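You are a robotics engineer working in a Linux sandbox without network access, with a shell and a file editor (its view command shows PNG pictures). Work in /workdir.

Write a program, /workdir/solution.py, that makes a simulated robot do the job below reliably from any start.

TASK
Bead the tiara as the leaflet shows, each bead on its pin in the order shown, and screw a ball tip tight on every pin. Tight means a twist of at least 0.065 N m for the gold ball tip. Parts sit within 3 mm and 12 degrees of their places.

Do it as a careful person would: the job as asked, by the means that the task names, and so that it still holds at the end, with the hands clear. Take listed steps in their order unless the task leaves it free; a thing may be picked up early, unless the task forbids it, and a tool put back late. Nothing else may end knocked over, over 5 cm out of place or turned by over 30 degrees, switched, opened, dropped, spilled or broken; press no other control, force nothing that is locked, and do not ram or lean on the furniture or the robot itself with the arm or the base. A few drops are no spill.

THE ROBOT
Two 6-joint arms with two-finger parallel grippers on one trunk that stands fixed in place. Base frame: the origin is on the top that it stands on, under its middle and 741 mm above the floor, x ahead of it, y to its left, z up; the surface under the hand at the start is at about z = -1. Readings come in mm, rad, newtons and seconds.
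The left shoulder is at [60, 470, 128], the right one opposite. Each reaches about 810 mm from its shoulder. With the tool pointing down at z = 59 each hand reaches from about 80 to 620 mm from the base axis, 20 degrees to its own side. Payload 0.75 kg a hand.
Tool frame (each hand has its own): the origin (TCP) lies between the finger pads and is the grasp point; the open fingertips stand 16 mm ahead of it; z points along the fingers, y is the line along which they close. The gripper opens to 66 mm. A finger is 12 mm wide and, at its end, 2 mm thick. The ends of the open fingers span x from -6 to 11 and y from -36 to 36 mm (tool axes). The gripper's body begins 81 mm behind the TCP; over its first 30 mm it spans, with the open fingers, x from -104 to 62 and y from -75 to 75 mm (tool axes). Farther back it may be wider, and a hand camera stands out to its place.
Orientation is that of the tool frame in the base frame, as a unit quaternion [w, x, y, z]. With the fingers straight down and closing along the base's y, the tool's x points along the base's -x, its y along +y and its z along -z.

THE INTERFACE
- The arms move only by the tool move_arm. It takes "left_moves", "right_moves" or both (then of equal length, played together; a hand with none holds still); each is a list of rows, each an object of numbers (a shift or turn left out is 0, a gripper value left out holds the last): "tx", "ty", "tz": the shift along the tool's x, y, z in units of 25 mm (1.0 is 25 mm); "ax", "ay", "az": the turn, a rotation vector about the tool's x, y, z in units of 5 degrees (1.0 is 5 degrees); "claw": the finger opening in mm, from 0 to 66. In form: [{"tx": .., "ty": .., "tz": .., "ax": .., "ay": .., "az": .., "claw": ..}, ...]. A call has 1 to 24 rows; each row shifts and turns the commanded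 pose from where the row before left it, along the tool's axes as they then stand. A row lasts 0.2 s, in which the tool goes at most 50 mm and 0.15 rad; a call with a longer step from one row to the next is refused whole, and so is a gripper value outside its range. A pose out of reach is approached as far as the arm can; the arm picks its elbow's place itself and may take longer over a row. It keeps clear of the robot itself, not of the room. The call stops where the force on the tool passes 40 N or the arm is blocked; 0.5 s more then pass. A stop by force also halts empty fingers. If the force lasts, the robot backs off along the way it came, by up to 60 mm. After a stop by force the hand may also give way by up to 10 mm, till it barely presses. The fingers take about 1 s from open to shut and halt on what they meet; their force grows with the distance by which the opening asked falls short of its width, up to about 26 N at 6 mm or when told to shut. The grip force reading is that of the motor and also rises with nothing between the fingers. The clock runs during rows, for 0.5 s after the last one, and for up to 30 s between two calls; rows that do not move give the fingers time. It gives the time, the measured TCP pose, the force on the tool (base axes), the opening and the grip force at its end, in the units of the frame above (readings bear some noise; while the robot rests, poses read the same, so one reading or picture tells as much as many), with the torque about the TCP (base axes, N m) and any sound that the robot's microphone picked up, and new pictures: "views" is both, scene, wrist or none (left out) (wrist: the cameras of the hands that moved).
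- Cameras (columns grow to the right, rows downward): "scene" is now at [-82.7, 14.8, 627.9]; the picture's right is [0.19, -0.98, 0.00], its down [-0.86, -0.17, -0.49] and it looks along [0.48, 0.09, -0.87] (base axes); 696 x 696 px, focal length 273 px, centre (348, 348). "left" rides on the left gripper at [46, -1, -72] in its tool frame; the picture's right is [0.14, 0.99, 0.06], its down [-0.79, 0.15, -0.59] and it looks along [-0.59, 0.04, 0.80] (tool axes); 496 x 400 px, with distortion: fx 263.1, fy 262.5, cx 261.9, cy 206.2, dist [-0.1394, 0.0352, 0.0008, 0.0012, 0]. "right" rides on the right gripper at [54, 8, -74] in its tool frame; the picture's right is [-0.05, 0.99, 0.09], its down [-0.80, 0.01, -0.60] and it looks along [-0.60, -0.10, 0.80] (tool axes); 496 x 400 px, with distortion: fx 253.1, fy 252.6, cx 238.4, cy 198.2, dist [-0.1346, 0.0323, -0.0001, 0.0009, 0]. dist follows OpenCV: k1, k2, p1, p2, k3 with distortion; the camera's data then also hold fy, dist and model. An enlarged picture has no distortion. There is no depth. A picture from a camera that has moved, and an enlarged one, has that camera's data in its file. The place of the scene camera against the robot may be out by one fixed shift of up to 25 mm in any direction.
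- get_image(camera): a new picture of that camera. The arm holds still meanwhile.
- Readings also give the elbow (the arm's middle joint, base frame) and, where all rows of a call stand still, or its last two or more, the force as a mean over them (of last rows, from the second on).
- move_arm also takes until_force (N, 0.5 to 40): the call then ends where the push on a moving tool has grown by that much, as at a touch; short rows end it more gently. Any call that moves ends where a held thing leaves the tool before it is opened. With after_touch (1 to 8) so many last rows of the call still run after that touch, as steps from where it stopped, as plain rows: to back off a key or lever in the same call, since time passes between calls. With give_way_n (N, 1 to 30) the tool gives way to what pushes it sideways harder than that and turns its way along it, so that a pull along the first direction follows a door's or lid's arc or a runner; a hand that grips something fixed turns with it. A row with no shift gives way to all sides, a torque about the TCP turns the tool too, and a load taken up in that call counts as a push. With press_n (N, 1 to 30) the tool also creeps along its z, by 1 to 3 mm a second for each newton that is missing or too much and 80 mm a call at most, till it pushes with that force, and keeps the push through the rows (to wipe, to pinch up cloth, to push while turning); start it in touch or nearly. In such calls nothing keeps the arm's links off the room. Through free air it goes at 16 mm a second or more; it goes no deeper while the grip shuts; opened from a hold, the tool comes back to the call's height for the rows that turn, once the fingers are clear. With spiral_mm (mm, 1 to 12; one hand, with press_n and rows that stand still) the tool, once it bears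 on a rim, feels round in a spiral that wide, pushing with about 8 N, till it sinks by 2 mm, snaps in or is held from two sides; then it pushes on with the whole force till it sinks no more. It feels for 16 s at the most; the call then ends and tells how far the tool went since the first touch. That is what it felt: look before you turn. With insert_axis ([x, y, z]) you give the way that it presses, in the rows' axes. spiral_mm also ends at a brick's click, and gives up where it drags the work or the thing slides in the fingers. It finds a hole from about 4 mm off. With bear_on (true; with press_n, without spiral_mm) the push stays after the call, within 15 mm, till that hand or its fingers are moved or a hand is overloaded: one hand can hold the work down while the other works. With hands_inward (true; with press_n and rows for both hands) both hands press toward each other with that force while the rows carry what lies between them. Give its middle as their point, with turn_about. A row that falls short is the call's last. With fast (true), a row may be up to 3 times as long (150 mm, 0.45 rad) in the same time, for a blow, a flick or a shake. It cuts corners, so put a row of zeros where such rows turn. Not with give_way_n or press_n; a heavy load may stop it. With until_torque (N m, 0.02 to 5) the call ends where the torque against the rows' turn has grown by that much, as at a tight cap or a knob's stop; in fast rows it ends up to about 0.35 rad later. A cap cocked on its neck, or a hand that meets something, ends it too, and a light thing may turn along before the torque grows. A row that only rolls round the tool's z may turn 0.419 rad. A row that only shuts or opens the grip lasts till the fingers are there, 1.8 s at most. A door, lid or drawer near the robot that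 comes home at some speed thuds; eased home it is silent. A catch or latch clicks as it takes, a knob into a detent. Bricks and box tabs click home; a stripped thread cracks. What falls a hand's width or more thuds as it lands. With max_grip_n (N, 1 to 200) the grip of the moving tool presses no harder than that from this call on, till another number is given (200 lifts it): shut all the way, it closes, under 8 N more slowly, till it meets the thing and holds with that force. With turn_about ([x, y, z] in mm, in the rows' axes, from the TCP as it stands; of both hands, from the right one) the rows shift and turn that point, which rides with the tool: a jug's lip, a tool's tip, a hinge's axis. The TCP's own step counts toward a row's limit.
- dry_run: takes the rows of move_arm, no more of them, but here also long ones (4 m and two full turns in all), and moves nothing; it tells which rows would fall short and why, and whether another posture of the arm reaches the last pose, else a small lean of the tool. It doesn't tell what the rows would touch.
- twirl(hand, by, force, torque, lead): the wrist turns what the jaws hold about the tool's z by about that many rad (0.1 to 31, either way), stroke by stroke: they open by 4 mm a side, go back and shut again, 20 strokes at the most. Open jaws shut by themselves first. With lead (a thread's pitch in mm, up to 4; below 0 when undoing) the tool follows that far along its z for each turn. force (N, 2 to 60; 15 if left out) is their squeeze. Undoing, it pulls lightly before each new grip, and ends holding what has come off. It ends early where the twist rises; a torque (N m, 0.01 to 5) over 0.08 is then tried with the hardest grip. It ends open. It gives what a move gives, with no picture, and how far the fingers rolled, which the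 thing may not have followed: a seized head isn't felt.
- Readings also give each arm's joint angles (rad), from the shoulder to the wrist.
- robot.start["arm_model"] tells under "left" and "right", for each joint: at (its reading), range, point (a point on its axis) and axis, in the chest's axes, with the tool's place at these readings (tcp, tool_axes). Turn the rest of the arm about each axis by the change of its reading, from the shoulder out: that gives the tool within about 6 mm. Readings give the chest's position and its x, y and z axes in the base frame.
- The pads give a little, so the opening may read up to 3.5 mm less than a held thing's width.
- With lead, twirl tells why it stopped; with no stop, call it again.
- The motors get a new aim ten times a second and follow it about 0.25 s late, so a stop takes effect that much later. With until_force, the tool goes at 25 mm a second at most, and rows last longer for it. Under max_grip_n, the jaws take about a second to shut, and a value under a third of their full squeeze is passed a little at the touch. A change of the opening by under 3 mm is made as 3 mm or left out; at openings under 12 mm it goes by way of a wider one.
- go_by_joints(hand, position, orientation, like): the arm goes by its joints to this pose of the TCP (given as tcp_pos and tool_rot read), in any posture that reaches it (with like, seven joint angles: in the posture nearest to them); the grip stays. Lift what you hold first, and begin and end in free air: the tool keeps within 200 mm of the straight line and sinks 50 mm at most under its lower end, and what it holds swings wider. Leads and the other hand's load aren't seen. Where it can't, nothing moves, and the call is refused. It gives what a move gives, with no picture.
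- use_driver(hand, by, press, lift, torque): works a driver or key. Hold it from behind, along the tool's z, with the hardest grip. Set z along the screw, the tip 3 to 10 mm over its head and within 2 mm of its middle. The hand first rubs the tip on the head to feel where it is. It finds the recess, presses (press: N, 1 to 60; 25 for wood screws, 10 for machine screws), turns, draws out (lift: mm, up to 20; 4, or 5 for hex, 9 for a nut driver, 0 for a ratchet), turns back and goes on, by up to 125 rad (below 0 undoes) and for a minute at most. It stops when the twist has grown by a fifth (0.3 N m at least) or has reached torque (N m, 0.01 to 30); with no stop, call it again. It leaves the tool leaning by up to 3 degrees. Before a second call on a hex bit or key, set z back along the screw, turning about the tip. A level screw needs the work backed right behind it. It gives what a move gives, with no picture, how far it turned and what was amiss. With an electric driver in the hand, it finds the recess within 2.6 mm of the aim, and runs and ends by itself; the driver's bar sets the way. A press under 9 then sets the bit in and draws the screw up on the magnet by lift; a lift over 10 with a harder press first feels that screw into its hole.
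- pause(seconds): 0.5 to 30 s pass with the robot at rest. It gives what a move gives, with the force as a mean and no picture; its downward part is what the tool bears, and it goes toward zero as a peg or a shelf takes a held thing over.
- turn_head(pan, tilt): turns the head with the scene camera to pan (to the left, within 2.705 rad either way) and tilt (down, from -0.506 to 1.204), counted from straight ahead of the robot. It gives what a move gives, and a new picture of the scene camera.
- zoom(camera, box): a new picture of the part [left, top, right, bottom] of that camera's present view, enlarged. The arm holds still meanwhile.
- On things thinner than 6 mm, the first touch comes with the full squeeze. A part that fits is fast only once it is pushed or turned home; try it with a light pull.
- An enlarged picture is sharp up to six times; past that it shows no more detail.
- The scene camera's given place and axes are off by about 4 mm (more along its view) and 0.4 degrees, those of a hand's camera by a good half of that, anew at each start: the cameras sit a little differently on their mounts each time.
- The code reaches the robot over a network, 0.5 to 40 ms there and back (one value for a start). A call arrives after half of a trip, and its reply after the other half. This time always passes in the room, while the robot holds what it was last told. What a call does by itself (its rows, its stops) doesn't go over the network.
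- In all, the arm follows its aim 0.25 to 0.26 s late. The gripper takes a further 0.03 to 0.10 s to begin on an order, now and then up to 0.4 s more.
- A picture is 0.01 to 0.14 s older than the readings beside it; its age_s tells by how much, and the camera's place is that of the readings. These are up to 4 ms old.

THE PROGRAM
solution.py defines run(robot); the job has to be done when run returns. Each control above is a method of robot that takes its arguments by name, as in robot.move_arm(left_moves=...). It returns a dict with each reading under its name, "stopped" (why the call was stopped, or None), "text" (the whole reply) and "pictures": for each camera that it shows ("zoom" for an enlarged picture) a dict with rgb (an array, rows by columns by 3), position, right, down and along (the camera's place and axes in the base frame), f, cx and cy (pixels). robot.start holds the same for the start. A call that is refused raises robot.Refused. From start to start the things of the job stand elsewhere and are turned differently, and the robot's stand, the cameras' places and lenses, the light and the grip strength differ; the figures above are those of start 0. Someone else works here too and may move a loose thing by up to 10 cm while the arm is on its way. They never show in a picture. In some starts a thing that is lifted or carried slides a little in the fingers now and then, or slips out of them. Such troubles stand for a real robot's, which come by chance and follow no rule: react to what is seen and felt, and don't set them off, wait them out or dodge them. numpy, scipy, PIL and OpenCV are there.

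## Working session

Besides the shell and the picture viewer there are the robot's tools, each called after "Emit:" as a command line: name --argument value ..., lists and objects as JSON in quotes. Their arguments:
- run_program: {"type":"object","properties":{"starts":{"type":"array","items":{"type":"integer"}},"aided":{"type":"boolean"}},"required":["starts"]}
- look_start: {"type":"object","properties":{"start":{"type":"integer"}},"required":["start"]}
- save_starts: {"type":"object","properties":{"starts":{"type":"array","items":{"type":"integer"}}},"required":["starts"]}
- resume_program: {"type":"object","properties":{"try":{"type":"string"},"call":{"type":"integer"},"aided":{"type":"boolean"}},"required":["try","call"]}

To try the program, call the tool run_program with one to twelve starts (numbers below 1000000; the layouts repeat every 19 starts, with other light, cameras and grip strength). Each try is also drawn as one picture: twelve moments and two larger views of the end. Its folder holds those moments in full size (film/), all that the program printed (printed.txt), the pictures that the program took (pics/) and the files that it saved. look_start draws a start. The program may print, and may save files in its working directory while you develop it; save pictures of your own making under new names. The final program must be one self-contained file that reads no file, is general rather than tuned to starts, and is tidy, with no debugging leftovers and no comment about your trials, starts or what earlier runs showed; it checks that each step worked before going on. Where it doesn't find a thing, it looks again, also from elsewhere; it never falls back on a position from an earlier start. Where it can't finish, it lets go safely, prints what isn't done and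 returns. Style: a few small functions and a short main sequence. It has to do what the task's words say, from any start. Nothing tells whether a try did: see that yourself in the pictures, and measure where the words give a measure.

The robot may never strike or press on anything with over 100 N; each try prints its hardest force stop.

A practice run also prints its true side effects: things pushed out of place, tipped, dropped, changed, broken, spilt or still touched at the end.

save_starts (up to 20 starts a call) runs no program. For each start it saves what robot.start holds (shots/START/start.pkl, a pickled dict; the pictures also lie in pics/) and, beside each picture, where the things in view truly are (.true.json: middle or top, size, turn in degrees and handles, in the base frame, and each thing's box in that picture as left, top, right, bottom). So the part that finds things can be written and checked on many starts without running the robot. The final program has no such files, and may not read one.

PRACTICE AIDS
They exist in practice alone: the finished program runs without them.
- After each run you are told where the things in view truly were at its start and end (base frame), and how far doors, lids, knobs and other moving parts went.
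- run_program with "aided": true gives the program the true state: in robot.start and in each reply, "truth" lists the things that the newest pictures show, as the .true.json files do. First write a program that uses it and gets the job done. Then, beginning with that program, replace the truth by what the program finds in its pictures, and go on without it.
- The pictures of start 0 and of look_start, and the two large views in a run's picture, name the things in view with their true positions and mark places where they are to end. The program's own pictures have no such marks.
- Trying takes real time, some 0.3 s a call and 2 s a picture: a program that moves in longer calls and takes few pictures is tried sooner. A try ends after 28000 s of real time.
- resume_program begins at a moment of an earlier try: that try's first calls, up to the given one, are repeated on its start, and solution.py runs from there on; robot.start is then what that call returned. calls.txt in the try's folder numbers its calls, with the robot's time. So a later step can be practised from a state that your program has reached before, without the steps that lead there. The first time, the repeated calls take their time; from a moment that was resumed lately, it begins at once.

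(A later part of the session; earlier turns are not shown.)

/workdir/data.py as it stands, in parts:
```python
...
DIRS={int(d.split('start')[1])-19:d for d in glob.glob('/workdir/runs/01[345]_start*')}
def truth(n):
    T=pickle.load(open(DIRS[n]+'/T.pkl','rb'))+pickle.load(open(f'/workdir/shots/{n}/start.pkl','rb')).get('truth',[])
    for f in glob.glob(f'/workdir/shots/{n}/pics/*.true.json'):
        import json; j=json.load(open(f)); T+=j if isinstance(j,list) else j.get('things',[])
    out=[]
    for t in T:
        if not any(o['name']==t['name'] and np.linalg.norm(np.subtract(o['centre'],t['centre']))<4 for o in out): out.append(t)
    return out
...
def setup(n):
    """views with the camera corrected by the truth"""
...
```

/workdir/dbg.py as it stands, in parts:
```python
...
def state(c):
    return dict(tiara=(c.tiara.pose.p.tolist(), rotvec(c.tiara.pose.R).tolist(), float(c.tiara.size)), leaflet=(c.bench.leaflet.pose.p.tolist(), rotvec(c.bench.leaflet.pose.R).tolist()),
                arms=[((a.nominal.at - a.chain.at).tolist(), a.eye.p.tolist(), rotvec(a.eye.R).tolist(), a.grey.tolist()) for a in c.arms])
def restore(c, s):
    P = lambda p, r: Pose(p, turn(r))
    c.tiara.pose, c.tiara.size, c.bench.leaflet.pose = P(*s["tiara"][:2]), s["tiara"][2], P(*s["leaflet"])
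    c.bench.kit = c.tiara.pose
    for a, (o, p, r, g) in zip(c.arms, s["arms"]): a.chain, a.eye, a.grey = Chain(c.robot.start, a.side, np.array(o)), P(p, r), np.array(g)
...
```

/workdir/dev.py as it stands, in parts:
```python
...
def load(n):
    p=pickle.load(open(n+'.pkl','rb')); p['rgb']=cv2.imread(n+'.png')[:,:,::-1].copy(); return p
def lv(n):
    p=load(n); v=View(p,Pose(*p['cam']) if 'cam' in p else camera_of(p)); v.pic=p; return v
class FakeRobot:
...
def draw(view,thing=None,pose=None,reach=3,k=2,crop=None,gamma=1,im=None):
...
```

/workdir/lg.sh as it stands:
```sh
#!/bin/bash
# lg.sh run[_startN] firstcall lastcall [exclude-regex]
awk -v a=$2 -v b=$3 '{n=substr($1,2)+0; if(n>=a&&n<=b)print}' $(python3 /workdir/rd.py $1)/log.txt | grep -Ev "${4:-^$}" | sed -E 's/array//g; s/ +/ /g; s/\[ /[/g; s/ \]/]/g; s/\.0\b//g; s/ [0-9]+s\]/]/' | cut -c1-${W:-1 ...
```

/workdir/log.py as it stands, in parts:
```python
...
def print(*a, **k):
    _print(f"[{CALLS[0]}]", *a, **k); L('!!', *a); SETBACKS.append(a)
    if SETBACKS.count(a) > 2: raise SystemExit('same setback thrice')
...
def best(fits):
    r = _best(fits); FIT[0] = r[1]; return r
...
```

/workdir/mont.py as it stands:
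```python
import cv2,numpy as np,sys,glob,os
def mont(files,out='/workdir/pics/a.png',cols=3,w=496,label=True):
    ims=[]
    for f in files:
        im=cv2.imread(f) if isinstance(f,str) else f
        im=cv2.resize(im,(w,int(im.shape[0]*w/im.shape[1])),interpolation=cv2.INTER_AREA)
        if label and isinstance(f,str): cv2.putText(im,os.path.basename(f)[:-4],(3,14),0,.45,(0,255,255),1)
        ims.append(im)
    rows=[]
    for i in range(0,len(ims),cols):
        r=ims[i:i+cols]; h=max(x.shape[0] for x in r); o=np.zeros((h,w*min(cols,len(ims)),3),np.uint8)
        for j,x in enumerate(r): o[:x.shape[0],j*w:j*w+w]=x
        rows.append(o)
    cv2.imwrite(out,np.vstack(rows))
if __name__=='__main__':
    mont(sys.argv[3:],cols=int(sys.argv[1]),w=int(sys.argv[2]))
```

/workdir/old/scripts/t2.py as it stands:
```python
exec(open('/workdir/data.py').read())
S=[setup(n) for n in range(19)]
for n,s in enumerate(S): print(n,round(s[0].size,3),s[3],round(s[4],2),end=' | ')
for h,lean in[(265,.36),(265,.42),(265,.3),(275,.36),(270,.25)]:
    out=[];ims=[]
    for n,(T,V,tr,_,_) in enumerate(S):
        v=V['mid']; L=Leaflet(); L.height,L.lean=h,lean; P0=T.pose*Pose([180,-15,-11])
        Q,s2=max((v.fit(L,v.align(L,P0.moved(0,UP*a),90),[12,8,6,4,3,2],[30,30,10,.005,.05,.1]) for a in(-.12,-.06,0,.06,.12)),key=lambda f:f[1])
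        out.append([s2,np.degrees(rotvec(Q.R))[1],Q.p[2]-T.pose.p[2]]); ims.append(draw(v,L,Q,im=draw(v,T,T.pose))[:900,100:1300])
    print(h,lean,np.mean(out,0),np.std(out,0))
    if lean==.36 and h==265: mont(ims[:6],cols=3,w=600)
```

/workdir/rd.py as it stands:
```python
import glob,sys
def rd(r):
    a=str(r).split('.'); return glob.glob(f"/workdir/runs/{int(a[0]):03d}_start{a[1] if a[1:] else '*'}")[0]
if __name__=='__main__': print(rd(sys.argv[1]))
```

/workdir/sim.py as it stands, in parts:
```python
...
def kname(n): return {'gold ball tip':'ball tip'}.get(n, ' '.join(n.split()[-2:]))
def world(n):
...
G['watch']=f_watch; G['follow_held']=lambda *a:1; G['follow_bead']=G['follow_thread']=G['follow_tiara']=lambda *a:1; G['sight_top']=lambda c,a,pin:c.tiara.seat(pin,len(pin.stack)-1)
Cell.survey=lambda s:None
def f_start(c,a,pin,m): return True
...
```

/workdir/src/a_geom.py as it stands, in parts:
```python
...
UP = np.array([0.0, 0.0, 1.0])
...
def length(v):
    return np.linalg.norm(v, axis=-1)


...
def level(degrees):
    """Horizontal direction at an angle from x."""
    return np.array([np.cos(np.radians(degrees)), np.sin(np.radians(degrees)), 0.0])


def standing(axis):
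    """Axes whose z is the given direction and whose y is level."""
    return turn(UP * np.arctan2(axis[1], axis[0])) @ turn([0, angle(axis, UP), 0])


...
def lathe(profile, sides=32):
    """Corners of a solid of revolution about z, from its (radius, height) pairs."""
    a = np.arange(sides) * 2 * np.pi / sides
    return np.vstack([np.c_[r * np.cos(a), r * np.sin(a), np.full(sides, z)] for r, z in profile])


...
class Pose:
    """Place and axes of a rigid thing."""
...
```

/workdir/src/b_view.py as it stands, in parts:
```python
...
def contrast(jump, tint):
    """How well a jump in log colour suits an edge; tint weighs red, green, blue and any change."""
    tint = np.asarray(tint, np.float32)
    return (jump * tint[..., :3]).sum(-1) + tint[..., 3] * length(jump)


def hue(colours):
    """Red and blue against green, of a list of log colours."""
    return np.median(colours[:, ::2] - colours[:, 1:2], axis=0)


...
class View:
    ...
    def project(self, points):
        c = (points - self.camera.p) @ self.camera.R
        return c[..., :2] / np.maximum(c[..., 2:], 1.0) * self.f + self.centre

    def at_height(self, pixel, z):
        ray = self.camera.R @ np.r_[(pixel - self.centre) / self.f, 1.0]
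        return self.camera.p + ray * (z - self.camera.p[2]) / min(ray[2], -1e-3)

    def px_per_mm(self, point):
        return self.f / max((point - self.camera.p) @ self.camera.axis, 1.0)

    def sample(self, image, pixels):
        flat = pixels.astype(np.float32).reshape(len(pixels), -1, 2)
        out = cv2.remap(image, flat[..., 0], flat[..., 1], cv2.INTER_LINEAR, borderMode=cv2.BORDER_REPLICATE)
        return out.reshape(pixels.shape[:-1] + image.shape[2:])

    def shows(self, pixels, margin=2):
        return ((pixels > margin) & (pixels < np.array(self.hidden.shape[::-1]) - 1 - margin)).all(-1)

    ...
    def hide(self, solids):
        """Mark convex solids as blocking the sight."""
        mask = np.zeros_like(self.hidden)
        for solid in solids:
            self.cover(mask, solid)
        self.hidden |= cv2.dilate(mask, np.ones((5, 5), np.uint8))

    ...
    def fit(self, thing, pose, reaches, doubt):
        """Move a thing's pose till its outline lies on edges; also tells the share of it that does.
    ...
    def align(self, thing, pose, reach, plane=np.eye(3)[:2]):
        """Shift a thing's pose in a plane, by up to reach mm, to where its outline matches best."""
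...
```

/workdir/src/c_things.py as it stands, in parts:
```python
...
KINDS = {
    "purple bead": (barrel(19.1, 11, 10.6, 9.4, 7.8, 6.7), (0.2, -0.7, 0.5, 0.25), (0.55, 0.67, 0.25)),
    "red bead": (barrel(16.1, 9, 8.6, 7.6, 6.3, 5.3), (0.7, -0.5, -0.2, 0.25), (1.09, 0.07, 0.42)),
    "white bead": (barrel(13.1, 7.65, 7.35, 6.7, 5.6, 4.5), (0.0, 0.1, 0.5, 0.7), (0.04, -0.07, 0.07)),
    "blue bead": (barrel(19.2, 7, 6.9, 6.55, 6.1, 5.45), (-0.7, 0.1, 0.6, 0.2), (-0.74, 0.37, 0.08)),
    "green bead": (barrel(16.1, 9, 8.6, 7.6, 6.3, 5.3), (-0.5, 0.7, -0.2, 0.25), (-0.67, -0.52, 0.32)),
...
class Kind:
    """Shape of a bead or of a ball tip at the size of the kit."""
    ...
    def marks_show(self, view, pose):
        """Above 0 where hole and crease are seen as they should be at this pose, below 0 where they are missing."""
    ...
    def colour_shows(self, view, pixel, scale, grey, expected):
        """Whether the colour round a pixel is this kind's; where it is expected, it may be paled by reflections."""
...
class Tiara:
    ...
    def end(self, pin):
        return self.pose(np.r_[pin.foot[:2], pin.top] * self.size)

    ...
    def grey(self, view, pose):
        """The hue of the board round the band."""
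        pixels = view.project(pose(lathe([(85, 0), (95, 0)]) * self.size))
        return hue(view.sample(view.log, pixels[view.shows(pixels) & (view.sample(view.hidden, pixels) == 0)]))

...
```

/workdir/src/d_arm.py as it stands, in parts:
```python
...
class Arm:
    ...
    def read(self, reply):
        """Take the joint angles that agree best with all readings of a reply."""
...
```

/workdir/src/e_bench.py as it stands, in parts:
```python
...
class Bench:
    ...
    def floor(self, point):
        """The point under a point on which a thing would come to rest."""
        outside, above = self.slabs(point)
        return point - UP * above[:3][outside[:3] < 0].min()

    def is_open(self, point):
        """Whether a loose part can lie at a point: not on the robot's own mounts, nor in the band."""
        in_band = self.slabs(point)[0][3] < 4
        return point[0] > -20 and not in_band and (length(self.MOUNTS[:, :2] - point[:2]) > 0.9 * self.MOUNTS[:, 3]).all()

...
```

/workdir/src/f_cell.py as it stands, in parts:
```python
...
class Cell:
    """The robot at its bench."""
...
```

View /workdir/pics/a.png

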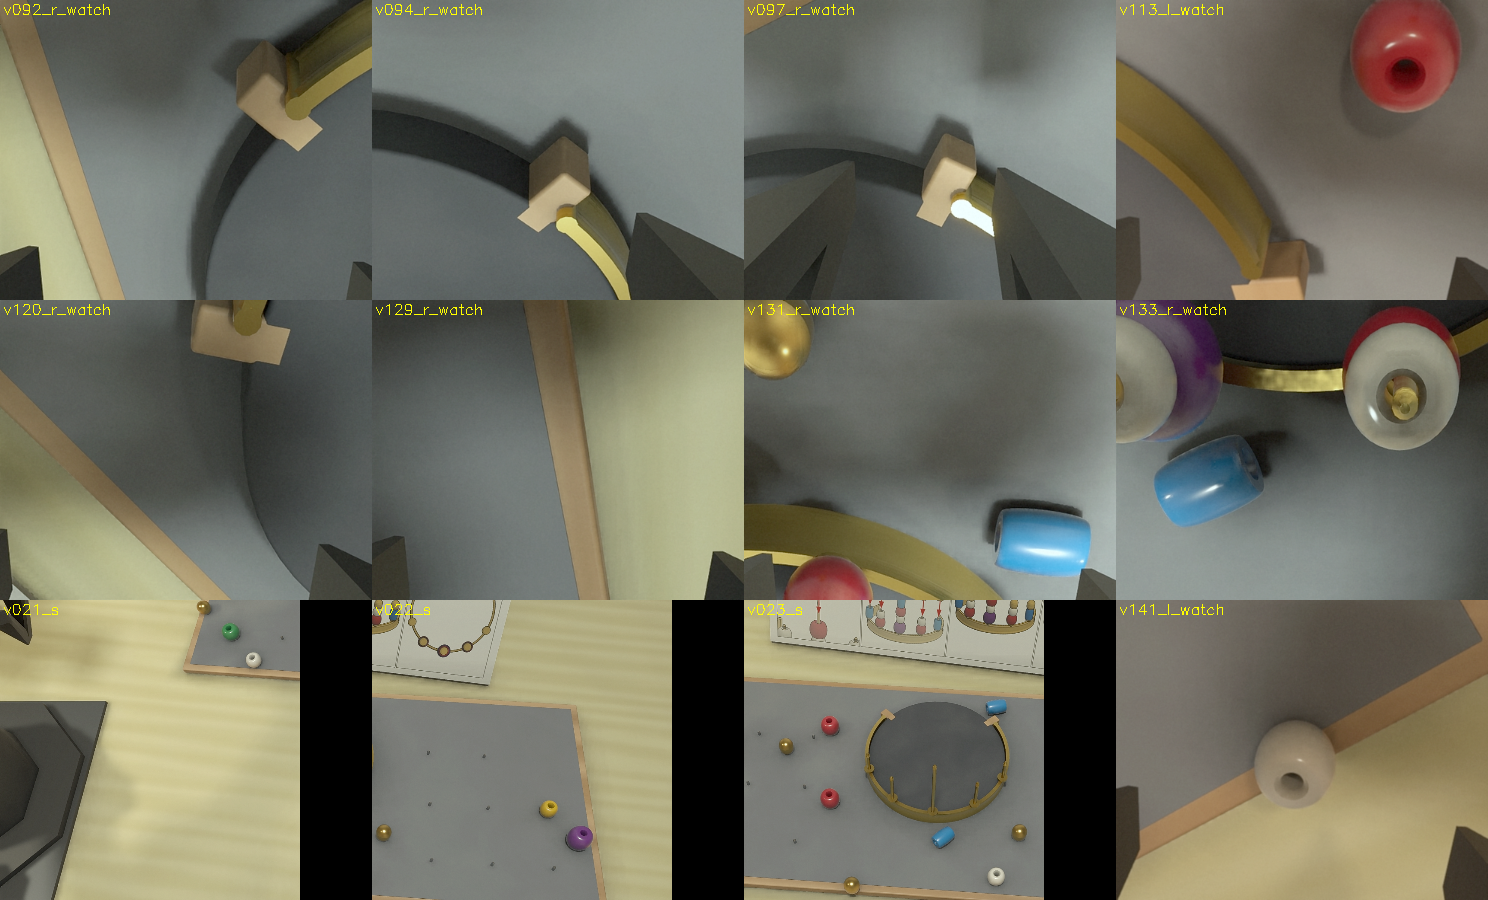

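```bash
cd /workdir && W=150 ./lg.sh 34.55 500 860 'bead 0|tiara|enter|slide|learn' | grep -E "top|!!|STEP|STOP" | sed -E 's/top \(\(//; s/.in tool., //; s/ F \[[^]]*\]//' | awk '{ if ($0 ~ /!!|STEP|None|STOP/) print; else { match($0,/\)\) [0-9.]+/); printf "%s%s ", $2, substr($0,RSTART+2,RLENGTH-2) } }' | cut -c1-420; python3 - <<'E'
from data import *
print([t['size'] for t in truth(17) if 'band' in t['name']], setup(17)[0].size)
E
```

```text
v165] 0.77 v166] 0.66 v167] 0.57 v168] 0.50 v169] 0.51 v170] 0.46 [561 v171] top None 0.43 true[-0.1 2.9 -4.4] tilt 0 yaw -19
[561 v171] !! ball tip for the left inner pin: the ball tip is not seen on the left inner pin
v179] 0.68 v180] 0.72 v181] 0.58 v182] 0.54 v183] 0.50 v184] 0.52 [595 v184] stroke 31/75 STOP drift [-0.9 -0.1 0.] w 13.6 T -0.08
v185] 0.48 [600 v185] stroke 5/75 STOP drift [-0.9 -1.1 -0.] w 13.9 T -0.05
[602 v185] STEP ball tip right inner
v192] 0.75 v193] 0.79 v194] 0.69 v195] 0.70 v196] 0.61 v197] 0.60 v198] 0.60 v199] 0.55 v200] 0.52 v201] 0.51 v202] 0.50 [685 v202] stroke 81/90 STOP drift [-1.7 1.1 -0.5] w 13.6 T -0.1
v203] 0.46 [691 v203] stroke 6/90 STOP drift [-0.3 0.7 0.4] w 13.6 T -0.09
[693 v203] STEP ball tip right outer
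v211] 0.78 v212] 0.72 v213] 0.67 v214] 0.53 [746 v214] stroke 157/270 STOP drift [1.8 -1.7 0.1] w 13.6 T -0.2
v215] 0.55 [754 v215] stroke 4/270 STOP drift [2.6 -1. 0.] w 13.9 T -0.13
[756 v215] STEP ball tip left outer
v222] 0.73 v223] 0.66 v224] 0.61 v225] 0.49 [809 v225] stroke 155/270 STOP drift [-1. -0.3 -0.5] w 13.9 T -0.06
[812 v226] top None 0.45 true[-1.9 3.2 -4.3] tilt 0 yaw -20
[812 v226] !! ball tip for the left outer pin: the ball tip is not seen on the left outer pin
v234] 0.67 v235] 0.58 v236] 0.48 [833 v236] stroke 12/270 STOP drift [-0.8 -1.2 -0.] w 13.9 T -0.07
[836 v237] top None 0.44 true[-0.9 3.1 -4.3] tilt 0 yaw -22
[836 v237] !! ball tip for the left outer pin: the ball tip is not seen on the left outer pin
v245] 0.67 v246] 0.59 [852 v247] top None 0.43 true[-0.6 3.3 -4.3] tilt 0 yaw -22
[852 v247] !! ball tip for the left outer pin: the ball tip is not seen on the left outer pin
[[151.0, 122.0, 99.0]] 1.070921985815603
```

```bash
cd /workdir && cat pe.py col.py rp.py pz.py | head -90
```

```text
from rd import rd
# views round the pin in question, with the believed pin end (from the next view's tiara pose)
from col import *
run=sys.argv[1]; ims=[]; R=float(os.environ.get('R',17))
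for n in sys.argv[2:]:
    f=glob.glob(f'{rd(run)}/v{int(n):03d}_*.pkl')[0]; v=lv(f[:-4]); p=v.pic
    nx=load(glob.glob(f'{rd(run)}/v{int(n)+1:03d}_*.pkl')[0][:-4]); T=(nx if 'tiara' in nx and p['caller']=='enter' else p)['tiara']
    t=Tiara(); t.pose,t.size=Pose(T[0],T[1]),T[2]; pt=min((t.end(q) for q in t.pins),key=lambda e:length(e-p['point']))
    c=v.project(pt+UP*4); s=v.px_per_mm(pt)*R/150
    M=np.array([[s,0,c[0]-150*s],[0,s,c[1]-150*s]]); im=cv2.warpAffine(p['rgb'][:,:,::-1],M,(300,300),flags=cv2.INTER_CUBIC|cv2.WARP_INVERSE_MAP)
    im=(255*(im/255.)**0.7).astype(np.uint8); cv2.putText(im,f.split('/')[-1][:-4],(3,14),0,0.5,(0,255,255),1)
    cv2.drawMarker(im,tuple(((v.project(pt)-c)/s+150).round().astype(int).tolist()),(0,255,0),0,9); ims.append(im)
while len(ims)%5: ims.append(ims[0]*0)
cv2.imwrite('/workdir/pics/a.png',np.vstack([np.hstack(ims[i:i+5]) for i in range(0,len(ims),5)]))
from rd import rd
from dev import *
def views(run,pat='[lr]_*'):
    d=rd(run)
    for f in sorted(glob.glob(f'{d}/v???_{pat}.pkl')):
        v=lv(f[:-4]); v.name=f.split('/')[-1][:-4]; v.hidden=np.unpackbits(v.pic['hidden'])[:v.hidden.size].reshape(v.hidden.shape)*255; yield v
def kname(n): return next((k for k in KINDS if n.endswith(k)),None)
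def truth_at(v,point,r=14):
    ts=[t for t in v.pic['truth'] or [] if kname(t['name']) and length(np.subtract(t['centre'],point))<r]
    return min(ts,key=lambda t:length(np.subtract(t['centre'],point)),default=None)
if __name__=='__main__':
  for v in views(int(sys.argv[1])):
    p=v.pic
    if p['caller'] not in('watch','sight_top'): continue
    t=truth_at(v,p['point'],20)
    if not t: continue
    k=Kind(kname(t['name']),p['tiara'][2]); b=t['box'] if 'box' in t else None
    pose=v.align(k,Pose(p['point']),8,v.camera.R.T[:2]); pixel=v.project(pose.p); scale=v.px_per_mm(pose.p)
    rings = np.multiply.outer([0, 0.15, 0.3, 0.45, 0.6, 0.7], lathe([(1, 0)], 16)[:, :2])
    colours = v.sample(v.log, pixel + rings * k.radius * scale); body=colours[3:].reshape(-1,3)
    looks = np.r_[hue(body) - p['grey'], 0.4 * (colours[:5, :, 2].max() - np.median(body[:, 2]))]
    print(v.name,k.name,looks,'d',round(length(looks-k.looks),2),'lim',round(.15+.35*length(k.looks),2),k.colour_shows(v,pixel,scale,p['grey']),'grey',p['grey'],'n',len(list(k.spots(v,p['point'],p['grey']))))
from rd import rd
# replay watch / sight_top views of a run through the present code
from col import *
run=sys.argv[1]; lo,hi=(int(x) for x in sys.argv[2:4]) if len(sys.argv)>2 else (0,9999); d=rd(run)
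c=Cell(FakeRobot(d+'/start.pkl')); part=None; out=[]
azel=lambda a:f"{np.degrees(angle(a,UP)):.0f}/{np.degrees(np.arctan2(a[1],a[0])):.0f}"
for v in views(run):
    p=v.pic
    if p['caller'] not in('watch','sight_top') or not lo<=int(v.name[1:4])<=hi: continue
    T=p['tiara']; c.tiara.pose=c.bench.kit=Pose(T[0],T[1]); c.tiara.size=T[2]; K={n:Kind(n,T[2]) for n in KINDS}
    for pin,s in zip(c.tiara.pins,T[3]): pin.stack=[K[n] for n in s]
    arm=c.arms[p['side']=='right']; arm.grey=p['grey']; arm.look=lambda *a:v
    if p['caller']=='sight_top':
        pin=min(c.tiara.pins,key=lambda q:length((c.tiara.end(q)-p['point'])[:2])); r=sight_top(c,arm,pin)
        if r is None: print('\n',v.name,pin.stack[-1].name,'NOT ON',end='')
        continue
    t=truth_at(v,p['point'],25)
    if not t: continue
    if part is None or part.kind.name!=kname(t['name']) or length(part.pose.p-p['point'])>25 or len(part.sightings)>3: part=Part(K[kname(t['name'])],p['point']); print('\n',v.name[:4],part.kind.name,t.get('tilt'),t['yaw']-90,end=': ')
    ok=watch(c,arm,part); print(f"{azel(part.pose.axis)} L{part.lead:.2f}" if ok else 'MISS',(np.subtract(t['centre'],part.pose.p)).round(0),end=' | ')
from rd import rd
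# crops round the looked-at point
from col import *
run=sys.argv[1]; ims=[]; R=float(os.environ.get('R',13))
for n in sys.argv[2:]:
    f=glob.glob(f'{rd(run)}/v{int(n):03d}_*.pkl')[0]; v=lv(f[:-4]); p=v.pic
    pt=p['point']
    if p['held'] and not os.environ.get('PT'): pt=Pose(*p['tool'])(p['held'][1])
    c=v.project(np.array(pt)); s=v.px_per_mm(pt)*R/150
    M=np.array([[s,0,c[0]-150*s],[0,s,c[1]-150*s]]); im=cv2.warpAffine(p['rgb'][:,:,::-1],M,(300,300),flags=cv2.INTER_CUBIC|cv2.WARP_INVERSE_MAP)
    im=(255*(im/255.)**0.7).astype(np.uint8); cv2.putText(im,f.split('/')[-1][:-4]+f" {np.degrees(angle(unit(v.camera.p-pt),UP)):.0f}",(3,14),0,0.5,(0,255,255),1); ims.append(im)
while len(ims)%5: ims.append(ims[0]*0)
cv2.imwrite('/workdir/pics/a.png',np.vstack([np.hstack(ims[i:i+5]) for i in range(0,len(ims),5)]))
```

```bash
cd /workdir && cat > pt.py <<'E'
# sight_top views with the fitted outline
from col import *
run=sys.argv[1]; d=rd(run); c=Cell(FakeRobot(d+'/start.pkl')); ims=[]
def getv(run,n):
    f=glob.glob(f'{rd(run)}/v{int(n):03d}_*.pkl')[0]; v=lv(f[:-4]); v.name=f.split('/')[-1][:-4]; v.hidden=np.unpackbits(v.pic['hidden'])[:v.hidden.size].reshape(v.hidden.shape)*255; return v
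for n in sys.argv[2:]:
    v=getv(run,n); p=v.pic
    T=p['tiara']; c.tiara.pose=c.bench.kit=Pose(T[0],T[1]); c.tiara.size=T[2]; K={n:Kind(n,T[2]) for n in KINDS}
    for pin,s in zip(c.tiara.pins,T[3]): pin.stack=[K[n] for n in s]
    pin=min(c.tiara.pins,key=lambda q:length((c.tiara.end(q)-p['point'])[:2])); kind,seat=pin.stack[-1],p['point']
    pose, share = best(kind.fit(v, start, [3, 3, 0.1], 0.01) for start in (Pose(seat), v.align(kind, Pose(seat), 7)))
    im=cv2.resize(draw(v,kind,pose,crop=1.9,gamma=.7),(370,370)); cv2.putText(im,f'{n} {share:.2f}',(3,14),0,.5,(0,255,255)); ims.append(im)
mont(ims,cols=4,w=370)
E
python3 pt.py 34.55 165 168 171 185 222 226 237 247
```

```text
(no output)
```

View /workdir/pics/a.png

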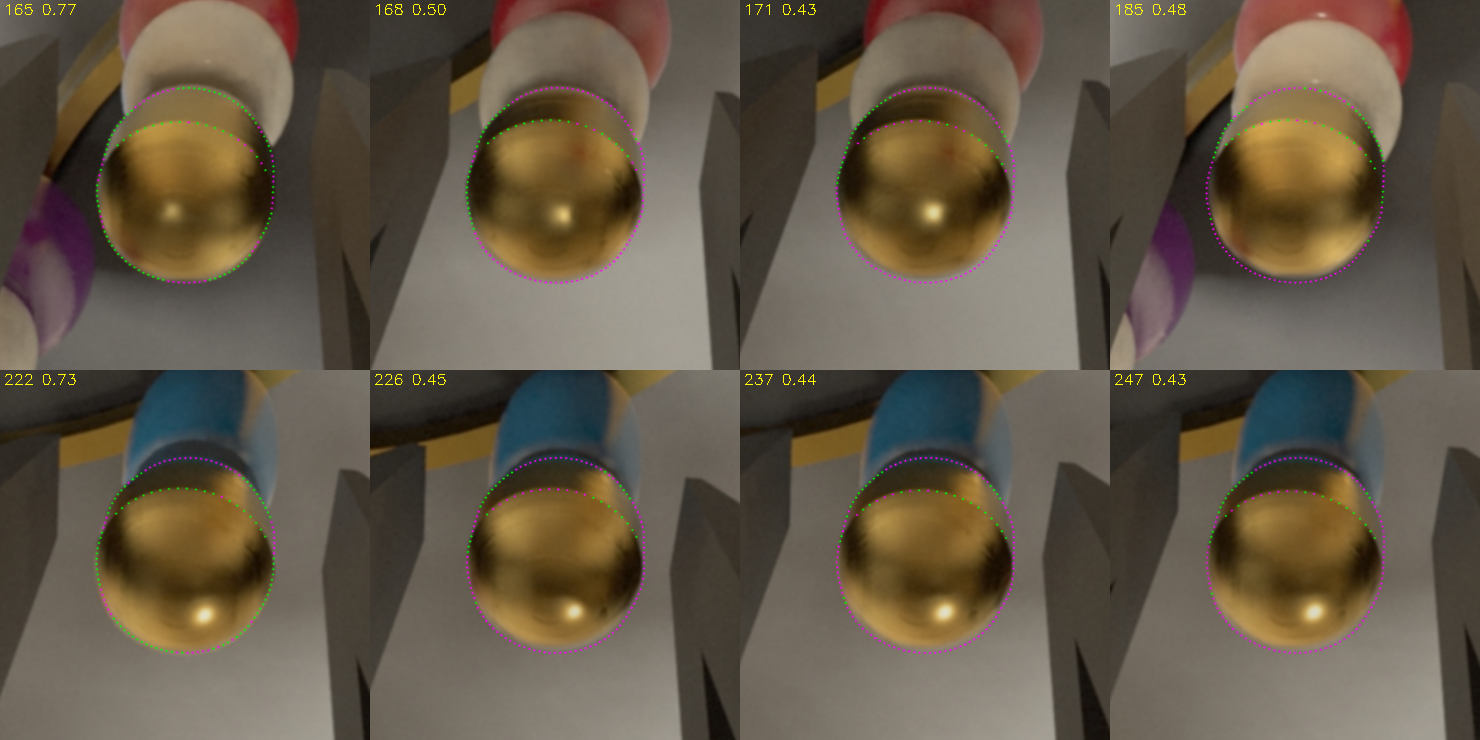

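```bash
cd /workdir && cat runs/02[5-9]_*/log.txt runs/03*/log.txt | grep -E "learn|NO FIT" | python3 -c "
import sys,re,collections,numpy as np
d=collections.defaultdict(list)
for l in sys.stdin:
    m=re.search(r'learn (\w+) +([\d.]+)',l)
    if m: d[m[1],'true[' in l].append(float(m[2]))
for k,v in sorted(d.items()): print(k,len(v),sorted(v)[:8],max(v))
"; cat t2.py | head -40; ls runs | tr '\n' ' '; ls runs/034_start55/pics | head -5
```

```text
('ball', True) 296 [0.47, 0.48, 0.48, 0.48, 0.48, 0.49, 0.49, 0.49] 0.97
('blue', True) 106 [0.4, 0.41, 0.43, 0.45, 0.49, 0.51, 0.53, 0.54] 0.93
('purp', True) 21 [0.59, 0.63, 0.65, 0.68, 0.68, 0.68, 0.68, 0.68] 0.73
('red', True) 51 [0.64, 0.64, 0.65, 0.65, 0.65, 0.66, 0.66, 0.67] 0.79
('whit', False) 7 [0.31, 0.31, 0.31, 0.33, 0.36, 0.42, 0.46] 0.46
('whit', True) 45 [0.54, 0.77, 0.78, 0.78, 0.8, 0.8, 0.82, 0.82] 0.92
from col import *
d=rd('27.0'); c=Cell(FakeRobot(d+'/start.pkl'))
exec(open('dbg.py').read().split('def state')[1].join(['def state','']).split('def resumed')[0])
restore(c,pickle.load(open(d+'/state.pkl','rb')))
for v in views('27.0','?_watch'):
    h=(v.hidden>0).mean(); v.hide([c.bench.leaflet.pose(c.bench.leaflet.solid)])
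    if (v.hidden>0).mean()>h+.02: print(v.name,round((v.hidden>0).mean()-h,2),end=' ')
print()
002_start13 003_start0 004_start0 004_start1 005_start2 006_start13 006_start18 007_start13 008_start1 009_start1 009_start3 009_start7 010_start8 011_start2 012_start2 013_start19 013_start20 013_start21 013_start22 014_start23 014_start24 014_start25 014_start26 014_start27 014_start28 014_start29 014_start30 015_start31 015_start32 015_start33 015_start34 015_start35 015_start36 015_start37 016_start2 017_start2 018_start2 019_start2 020_start2 021_start2 022_start2 023_start2 024_start1 025_start1 026_start13 027_start0 027_start7 028_start13 028_start7 029_start13 030_start13 031_start13 032_start13 033_start13 034_start40 034_start55 034_start56 000_left.json
000_left.png
000_right.json
000_right.png
000_scene.json
```

```bash
cd /workdir && cat > sv.py <<'E'
# head surveys with truth: yields (tag, cell, [(view, point)], truth)
from sim import world, truth, setup, kname, DIRS
from dev import *
from rd import rd
exec(open('dbg.py').read().split('def state')[1].join(['def state','']).split('def resumed')[0])
PTS=[np.array(p) for p in product((110, 360), (-280, 10, 300), [0])]
def surveys(part=0,parts=1):
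    jobs=list(range(19))+[d for d in sorted(glob.glob('runs/0[2-9]*')) if int(d[5:8])>=27 and os.path.exists(d+'/state.pkl') and 'calibrated' in open(d+'/log.txt').read()]
    for j in jobs[part::parts]:
        if isinstance(j,int):
            c=world(j); T,V,tr,shift,sh=setup(j); c.grey=c.tiara.grey(V['mid'],c.tiara.pose); vs=[V[f'tile{i}'] for i in range(6)]; n=j
        else:
            n=int(j.split('start')[1])%19; c=Cell(FakeRobot(j+'/start.pkl')); st=sorted(glob.glob(j+'/step*.pkl'),key=lambda f:int(f.split('step')[1][:-4]))
            restore(c,pickle.load(open(st[0] if st else j+'/state.pkl','rb'))); c.kinds={k:Kind(k,c.tiara.size) for k in KINDS}
            fs=sorted(glob.glob(j+'/v???_s.pkl')); vs=[lv(f[:-4]) for f in fs[2:8]]; c.grey=c.tiara.grey(lv(fs[1][:-4]),c.tiara.pose)
        yield str(j)[-12:],c,[(v,v.at_height(np.array([348,348.]),0)) for v in vs],[(kname(t['name']),np.array(t['centre'],float)) for t in truth(n) if kname(t['name']) in KINDS]
if __name__=='__main__':
    for tag,c,tiles,tr in surveys(int(sys.argv[1]),2):
        it=iter(tiles); c.park=c.check_tiara=lambda *a:None; c.overlook=lambda *a:next(it)[0]; t0=time.time(); SURVEY(c)
        got=[(p.kind.name,p.pose.p) for p in c.bench.loose]; near=lambda a,L:any(a[0]==b[0] and length((a[1]-b[1])[:2])<16 for b in L)
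        f=lambda L:[(a[0][:5],*a[1][:2].round().astype(int).tolist()) for a in L]
        print(tag,len(tr),f'{time.time()-t0:.0f}s','missed',f([a for a in tr if not near(a,got)]),'extra',f([a for a in got if not near(a,tr)]),flush=True)
E
sed -i 's/^Cell.survey=lambda s:None/G["SURVEY"]=Cell.survey; Cell.survey=lambda s:None/' sim.py; python3 sv.py 0 > s1.txt & python3 sv.py 1 > s2.txt; wait; cat s1.txt s2.txt
```

```text
Traceback (most recent call last):
  File "/workdir/sv.py", line 18, in <module>
    for tag,c,tiles,tr in surveys(int(sys.argv[1]),2):
                          ~~~~~~~^^^^^^^^^^^^^^^^^^^^
  File "/workdir/sv.py", line 8, in surveys
    jobs=list(range(19))+[d for d in sorted(glob.glob('runs/0[2-9]*')) if int(d[5:8])>=27 and os.path.exists(d+'/state.pkl') and 'calibrated' in open(d+'/log.txt').read()]
                                                                                                                                                 ~~~~^^^^^^^^^^^^^^
FileNotFoundError: [Errno 2] No such file or directory: 'runs/032_start13/log.txt'
Traceback (most recent call last):
  File "/workdir/sv.py", line 18, in <module>
    for tag,c,tiles,tr in surveys(int(sys.argv[1]),2):
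                          ~~~~~~~^^^^^^^^^^^^^^^^^^^^
  File "/workdir/sv.py", line 8, in surveys
    jobs=list(range(19))+[d for d in sorted(glob.glob('runs/0[2-9]*')) if int(d[5:8])>=27 and os.path.exists(d+'/state.pkl') and 'calibrated' in open(d+'/log.txt').read()]
                                                                                                                                                 ~~~~^^^^^^^^^^^^^^
FileNotFoundError: [Errno 2] No such file or directory: 'runs/032_start13/log.txt'
```

```bash
cd /workdir && sed -i "s|os.path.exists(d+'/state.pkl') and|os.path.exists(d+'/state.pkl') and os.path.exists(d+'/log.txt') and|" sv.py; python3 sv.py 0 > s1.txt & (cd /workdir; sleep 1; python3 sv.py 1 > s2.txt); wait; cat s1.txt s2.txt
```

```text
0 16 3s missed [] extra [('yello', 342, -194)]
2 16 3s missed [('white', 349, 230), ('white', 266, 314)] extra [('green', 171, 235)]
4 16 3s missed [] extra [('yello', 286, -212)]
6 16 3s missed [('white', 434, 203)] extra [('green', 238, 232)]
8 16 3s missed [] extra [('yello', 278, -200)]
10 17 3s missed [] extra []
12 16 3s missed [] extra [('yello', 265, -176)]
14 16 3s missed [] extra [('green', 204, 179)]
16 16 3s missed [] extra [('green', 222, 193)]
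18 17 3s missed [] extra []
s/027_start7 16 3s missed [] extra [('yello', 200, -189)]
/029_start13 17 3s missed [] extra []
/034_start55 16 3s missed [('white', 451, 209)] extra [('green', 247, 227)]
1 17 3s missed [] extra []
3 16 3s missed [] extra [('green', 173, 229)]
5 17 3s missed [] extra []
7 16 3s missed [] extra [('yello', 200, -186), ('ball ', 211, -22), ('ball ', 213, 101), ('white', 528, 280)]
9 16 3s missed [] extra [('green', 202, 178)]
11 16 3s missed [] extra [('green', 174, 237)]
13 17 3s missed [] extra []
15 17 3s missed [] extra []
17 16 3s missed [('white', 451, 209)] extra [('green', 247, 230)]
s/027_start0 16 3s missed [] extra [('yello', 338, -198)]
s/028_start7 16 3s missed [] extra [('yello', 200, -189)]
/034_start40 16 3s missed [] extra [('green', 170, 239)]
/034_start56 17 3s missed [('ball ', 58, 88), ('ball ', 84, -85)] extra [('yello', 55, 85), ('yello', 80, -87)]
```

```bash
cd /workdir && cat > t1.py <<'E'
from sv import *
def peaks(self, view, point):
    scale, ring, rim = view.px_per_mm(point), lathe([(1, 0)], 16)[:, :2], 20
    small = cv2.GaussianBlur(cv2.resize(view.log, None, fx=1 / scale, fy=1 / scale, interpolation=cv2.INTER_AREA), (0, 0), 0.7)
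    padded, (rows, columns) = np.pad(small, ((rim, rim), (rim, rim), (0, 0)), "edge"), small.shape[:2]
    inside, outside = ([padded[y:y + rows, x:x + columns] for x, y in np.round(ring * radius + rim).astype(int)] for radius in (0.65 * self.radius, 1.3 * self.reach + 1.5))
    jumps = np.sort([contrast(a - b, self.tint) for a, b in zip(inside, outside)], axis=0)
    score = cv2.GaussianBlur(jumps[2:8].mean(0), (0, 0), 1.2)
    for y, x in np.argwhere((score == cv2.dilate(score, np.ones((15, 15)))) & (score > 0.07)):
        pixel = (np.array([x, y]) + 0.5) * scale - 0.5
        if view.shows(pixel, 0.5 * self.radius * scale) and not view.hidden[int(pixel[1]), int(pixel[0])]: yield score[y,x],pixel,scale
out=[]
for tag,c,tiles,tr in surveys(int(sys.argv[1]),2):
    for v,pt in tiles:
        v.hide([c.bench.leaflet.pose(c.bench.leaflet.solid)])
        for name in KINDS:
            k=c.kinds[name]
            if name[0] in 'gy': continue
            for s,px,scale in peaks(k,v,pt):
                above=v.at_height(px,c.tiara.pose.p[2]+k.radius); place=v.at_height(px,c.bench.floor(above)[2]+k.radius)
                t=min(tr,key=lambda t:length((t[1]-place)[:2])); lab=t[0] if length((t[1]-place)[:2])<14 else None
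                if not c.bench.is_open(place) or not (lab==name or k.colour_shows(v,px,scale,c.grey,True)): continue
                pose,share=best(k.fit(v,Pose(place,standing(a)),[3,3,3],.2) for a in [UP]+[level(a) for a in range(0,180,45)])
                px2=v.project(pose.p); rings=np.multiply.outer([0, 0.15, 0.3, 0.45, 0.6, 0.7], lathe([(1, 0)], 16)[:, :2])
                col=v.sample(v.log,px+rings*k.radius*scale); body=col[3:].reshape(-1,3)
                looks=np.r_[hue(body)-c.grey,.4*(col[:5,:,2].max()-np.median(body[:,2]))]
                out.append(dict(tag=tag,kind=name,lab=lab,s=s,share=share,looks=looks,bright=np.median(body)-np.median(v.log[::8,::8].max(2)),old=k.colour_shows(v,px,scale,c.grey,False),marks=k.marks_show(v,pose),place=place,
                   im=cv2.getRectSubPix(v.pic['rgb'][:,:,::-1].copy(),(56,56),tuple(map(float,px)))))
pickle.dump(out,open(f'pics/cand{sys.argv[1]}.pkl','wb'))
E
time (python3 t1.py 0 & python3 t1.py 1; wait); cat > t2.py <<'E'
from dev import *
C=sum((pickle.load(open(f'pics/cand{i}.pkl','rb')) for i in (0,1)),[])
for k in KINDS:
    for lab in (k,'yellow bead',None):
        c=[x for x in C if x['kind']==k and x['lab']==lab]
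        if c: print(k,lab,len(c),'s',np.percentile([x['s'] for x in c],[0,5,50,95,100]),'share',np.percentile([x['share'] for x in c],[0,5,50,95,100]),'old',sum(x['old'] for x in c))
E
python3 t2.py
```

```text
purple bead purple bead 40 s [0.42 0.49 0.56 0.7  0.77] share [0.26 0.28 0.38 0.49 0.61] old 40
red bead red bead 114 s [0.56 0.69 0.88 0.99 1.04] share [0.31 0.36 0.42 0.55 0.74] old 114
white bead white bead 112 s [0.08 0.2  0.64 0.93 1.11] share [0.09 0.27 0.66 0.82 0.85] old 100
white bead None 1192 s [0.07 0.07 0.12 0.23 0.68] share [0.03 0.08 0.16 0.26 0.57] old 105
blue bead blue bead 116 s [0.56 0.65 0.85 1.08 1.16] share [0.1  0.15 0.28 0.46 0.68] old 116
blue bead None 1 s [0.74 0.74 0.74 0.74 0.74] share [0.28 0.28 0.28 0.28 0.28] old 1
ball tip ball tip 194 s [0.38 0.48 0.71 0.92 1.05] share [0.23 0.28 0.4  0.56 0.65] old 191
ball tip yellow bead 32 s [1.02 1.02 1.24 1.37 1.56] share [0.33 0.35 0.43 0.48 0.51] old 0
ball tip None 1031 s [0.07 0.08 0.12 0.17 1.39] share [0.05 0.12 0.17 0.24 0.51] old 1
real	1m16.747s
user	2m26.554s
sys	0m2.079s
```

```bash
cd /workdir && cat > t2.py <<'E'
from dev import *
C=sum((pickle.load(open(f'pics/cand{i}.pkl','rb')) for i in (0,1)),[])
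def tile(x):
    im=cv2.resize(x['im'],(120,120),interpolation=cv2.INTER_CUBIC); im=cv2.copyMakeBorder(im,0,40,0,0,0)
    for i,t in enumerate([f"s{x['s']:.2f} f{x['share']:.2f} {int(x['old'])}",' '.join(f'{a:.2f}' for a in x['looks']),f"b{x['bright']:.2f} m{x['marks']:.2f}"]): cv2.putText(im,t,(1,131+12*i),0,.38,(255,255,255))
    return im
W=[x for x in C if x['kind']=='white bead']; B=[x for x in C if x['kind']=='ball tip']
rows=[sorted([x for x in W if x['lab']=='white bead'],key=lambda x:x['s']+x['old'])[:14],
 sorted([x for x in W if x['lab']!='white bead'],key=lambda x:-x['share'])[:14],
 sorted([x for x in W if x['lab']!='white bead'],key=lambda x:-x['s'])[:14],
 sorted([x for x in B if x['lab']=='ball tip'],key=lambda x:x['looks'][1])[:14],
 sorted([x for x in B if x['lab']=='yellow bead'],key=lambda x:-x['looks'][1])[:14],
 sorted([x for x in B if x['lab'] is None and x['s']<.95],key=lambda x:-x['s'])[:14]]
cv2.imwrite('pics/a.png',np.vstack([np.hstack([tile(x) for x in r]) for r in rows]))
E
python3 t2.py
```

```text
(no output)
```

View /workdir/pics/a.png

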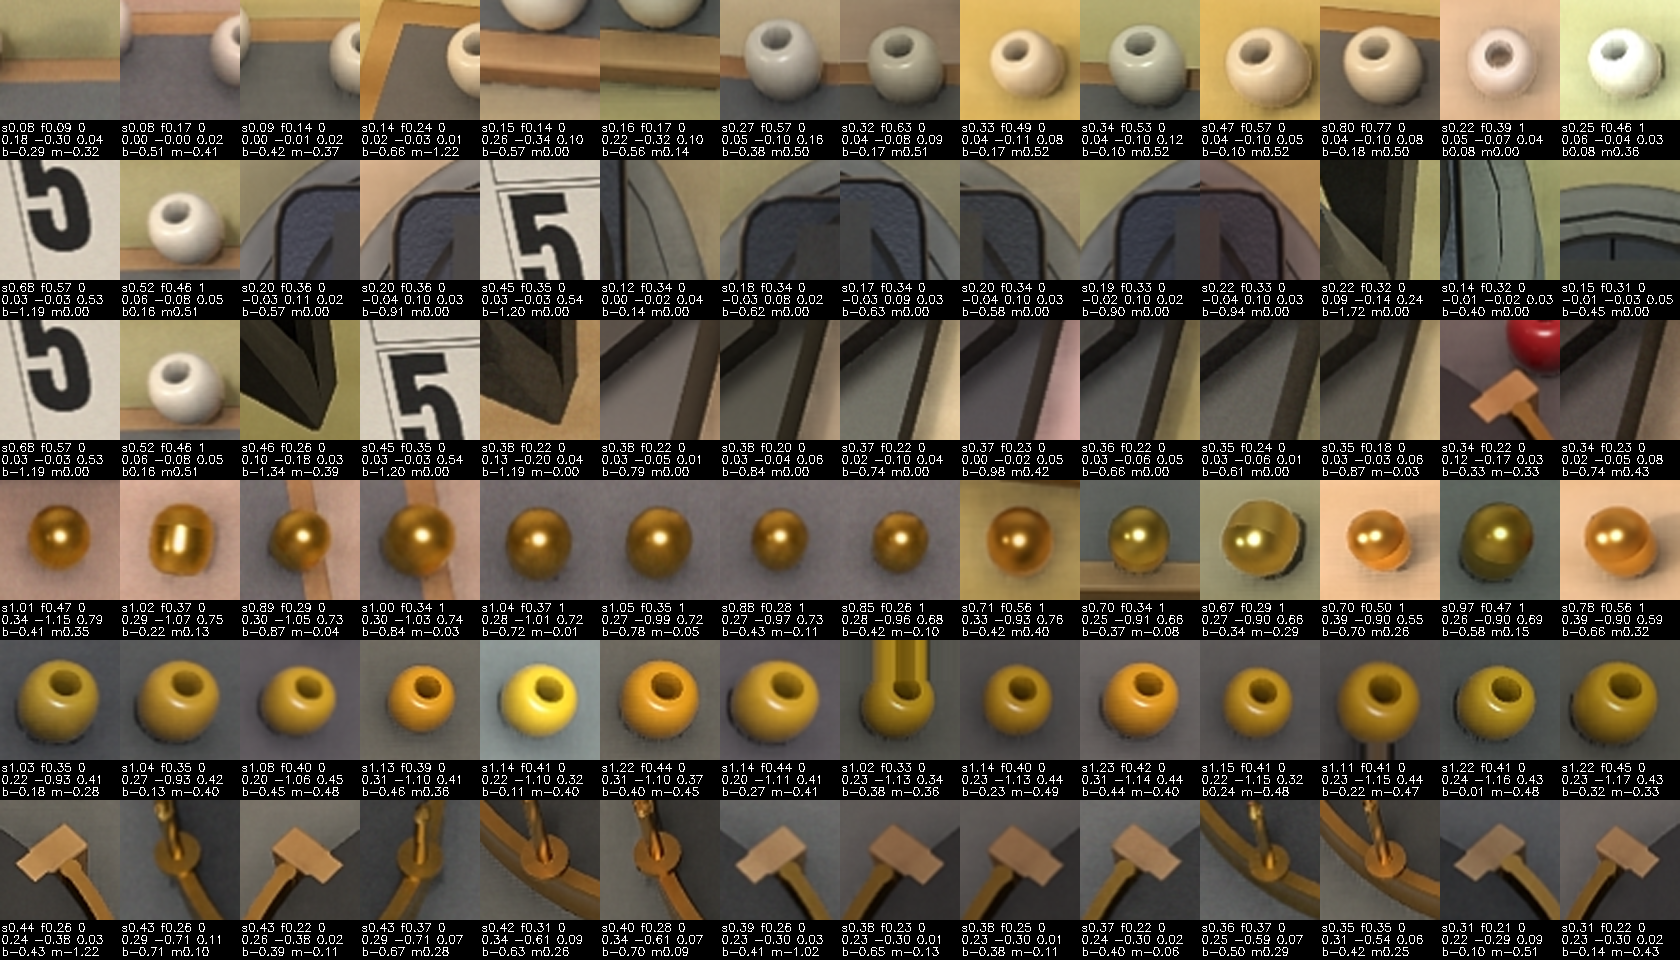

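```bash
cd /workdir && cat > t2.py <<'E'
from dev import *
import matplotlib; matplotlib.use('Agg'); import matplotlib.pyplot as plt
C=sum((pickle.load(open(f'pics/cand{i}.pkl','rb')) for i in (0,1)),[])
f,a=plt.subplots(1,3,figsize=(16,5))
B=[x for x in C if x['kind']=='ball tip']; W=[x for x in C if x['kind']=='white bead']
for sel,col in (([x for x in B if x['lab'] is None and .2<x['s']<.95],'k'),([x for x in B if x['lab']=='ball tip'],'r'),([x for x in B if x['lab']=='yellow bead' or x['lab'] is None and x['s']>.95],'g')):
    a[0].plot([x['looks'][1] for x in sel],[x['looks'][2] for x in sel],col+'.')
for sel,col in (([x for x in W if x['lab']!='white bead'],'k'),([x for x in W if x['lab']=='white bead'],'r')):
    a[1].plot([x['share'] for x in sel],[x['bright'] for x in sel],col+'.'); a[2].plot([x['share'] for x in sel],[x['s'] for x in sel],col+'.')
plt.tight_layout(); plt.savefig('pics/a.png')
E
python3 t2.py
```

```text
Traceback (most recent call last):
  File "/workdir/t2.py", line 2, in <module>
    import matplotlib; matplotlib.use('Agg'); import matplotlib.pyplot as plt
    ^^^^^^^^^^^^^^^^^
ModuleNotFoundError: No module named 'matplotlib'
```

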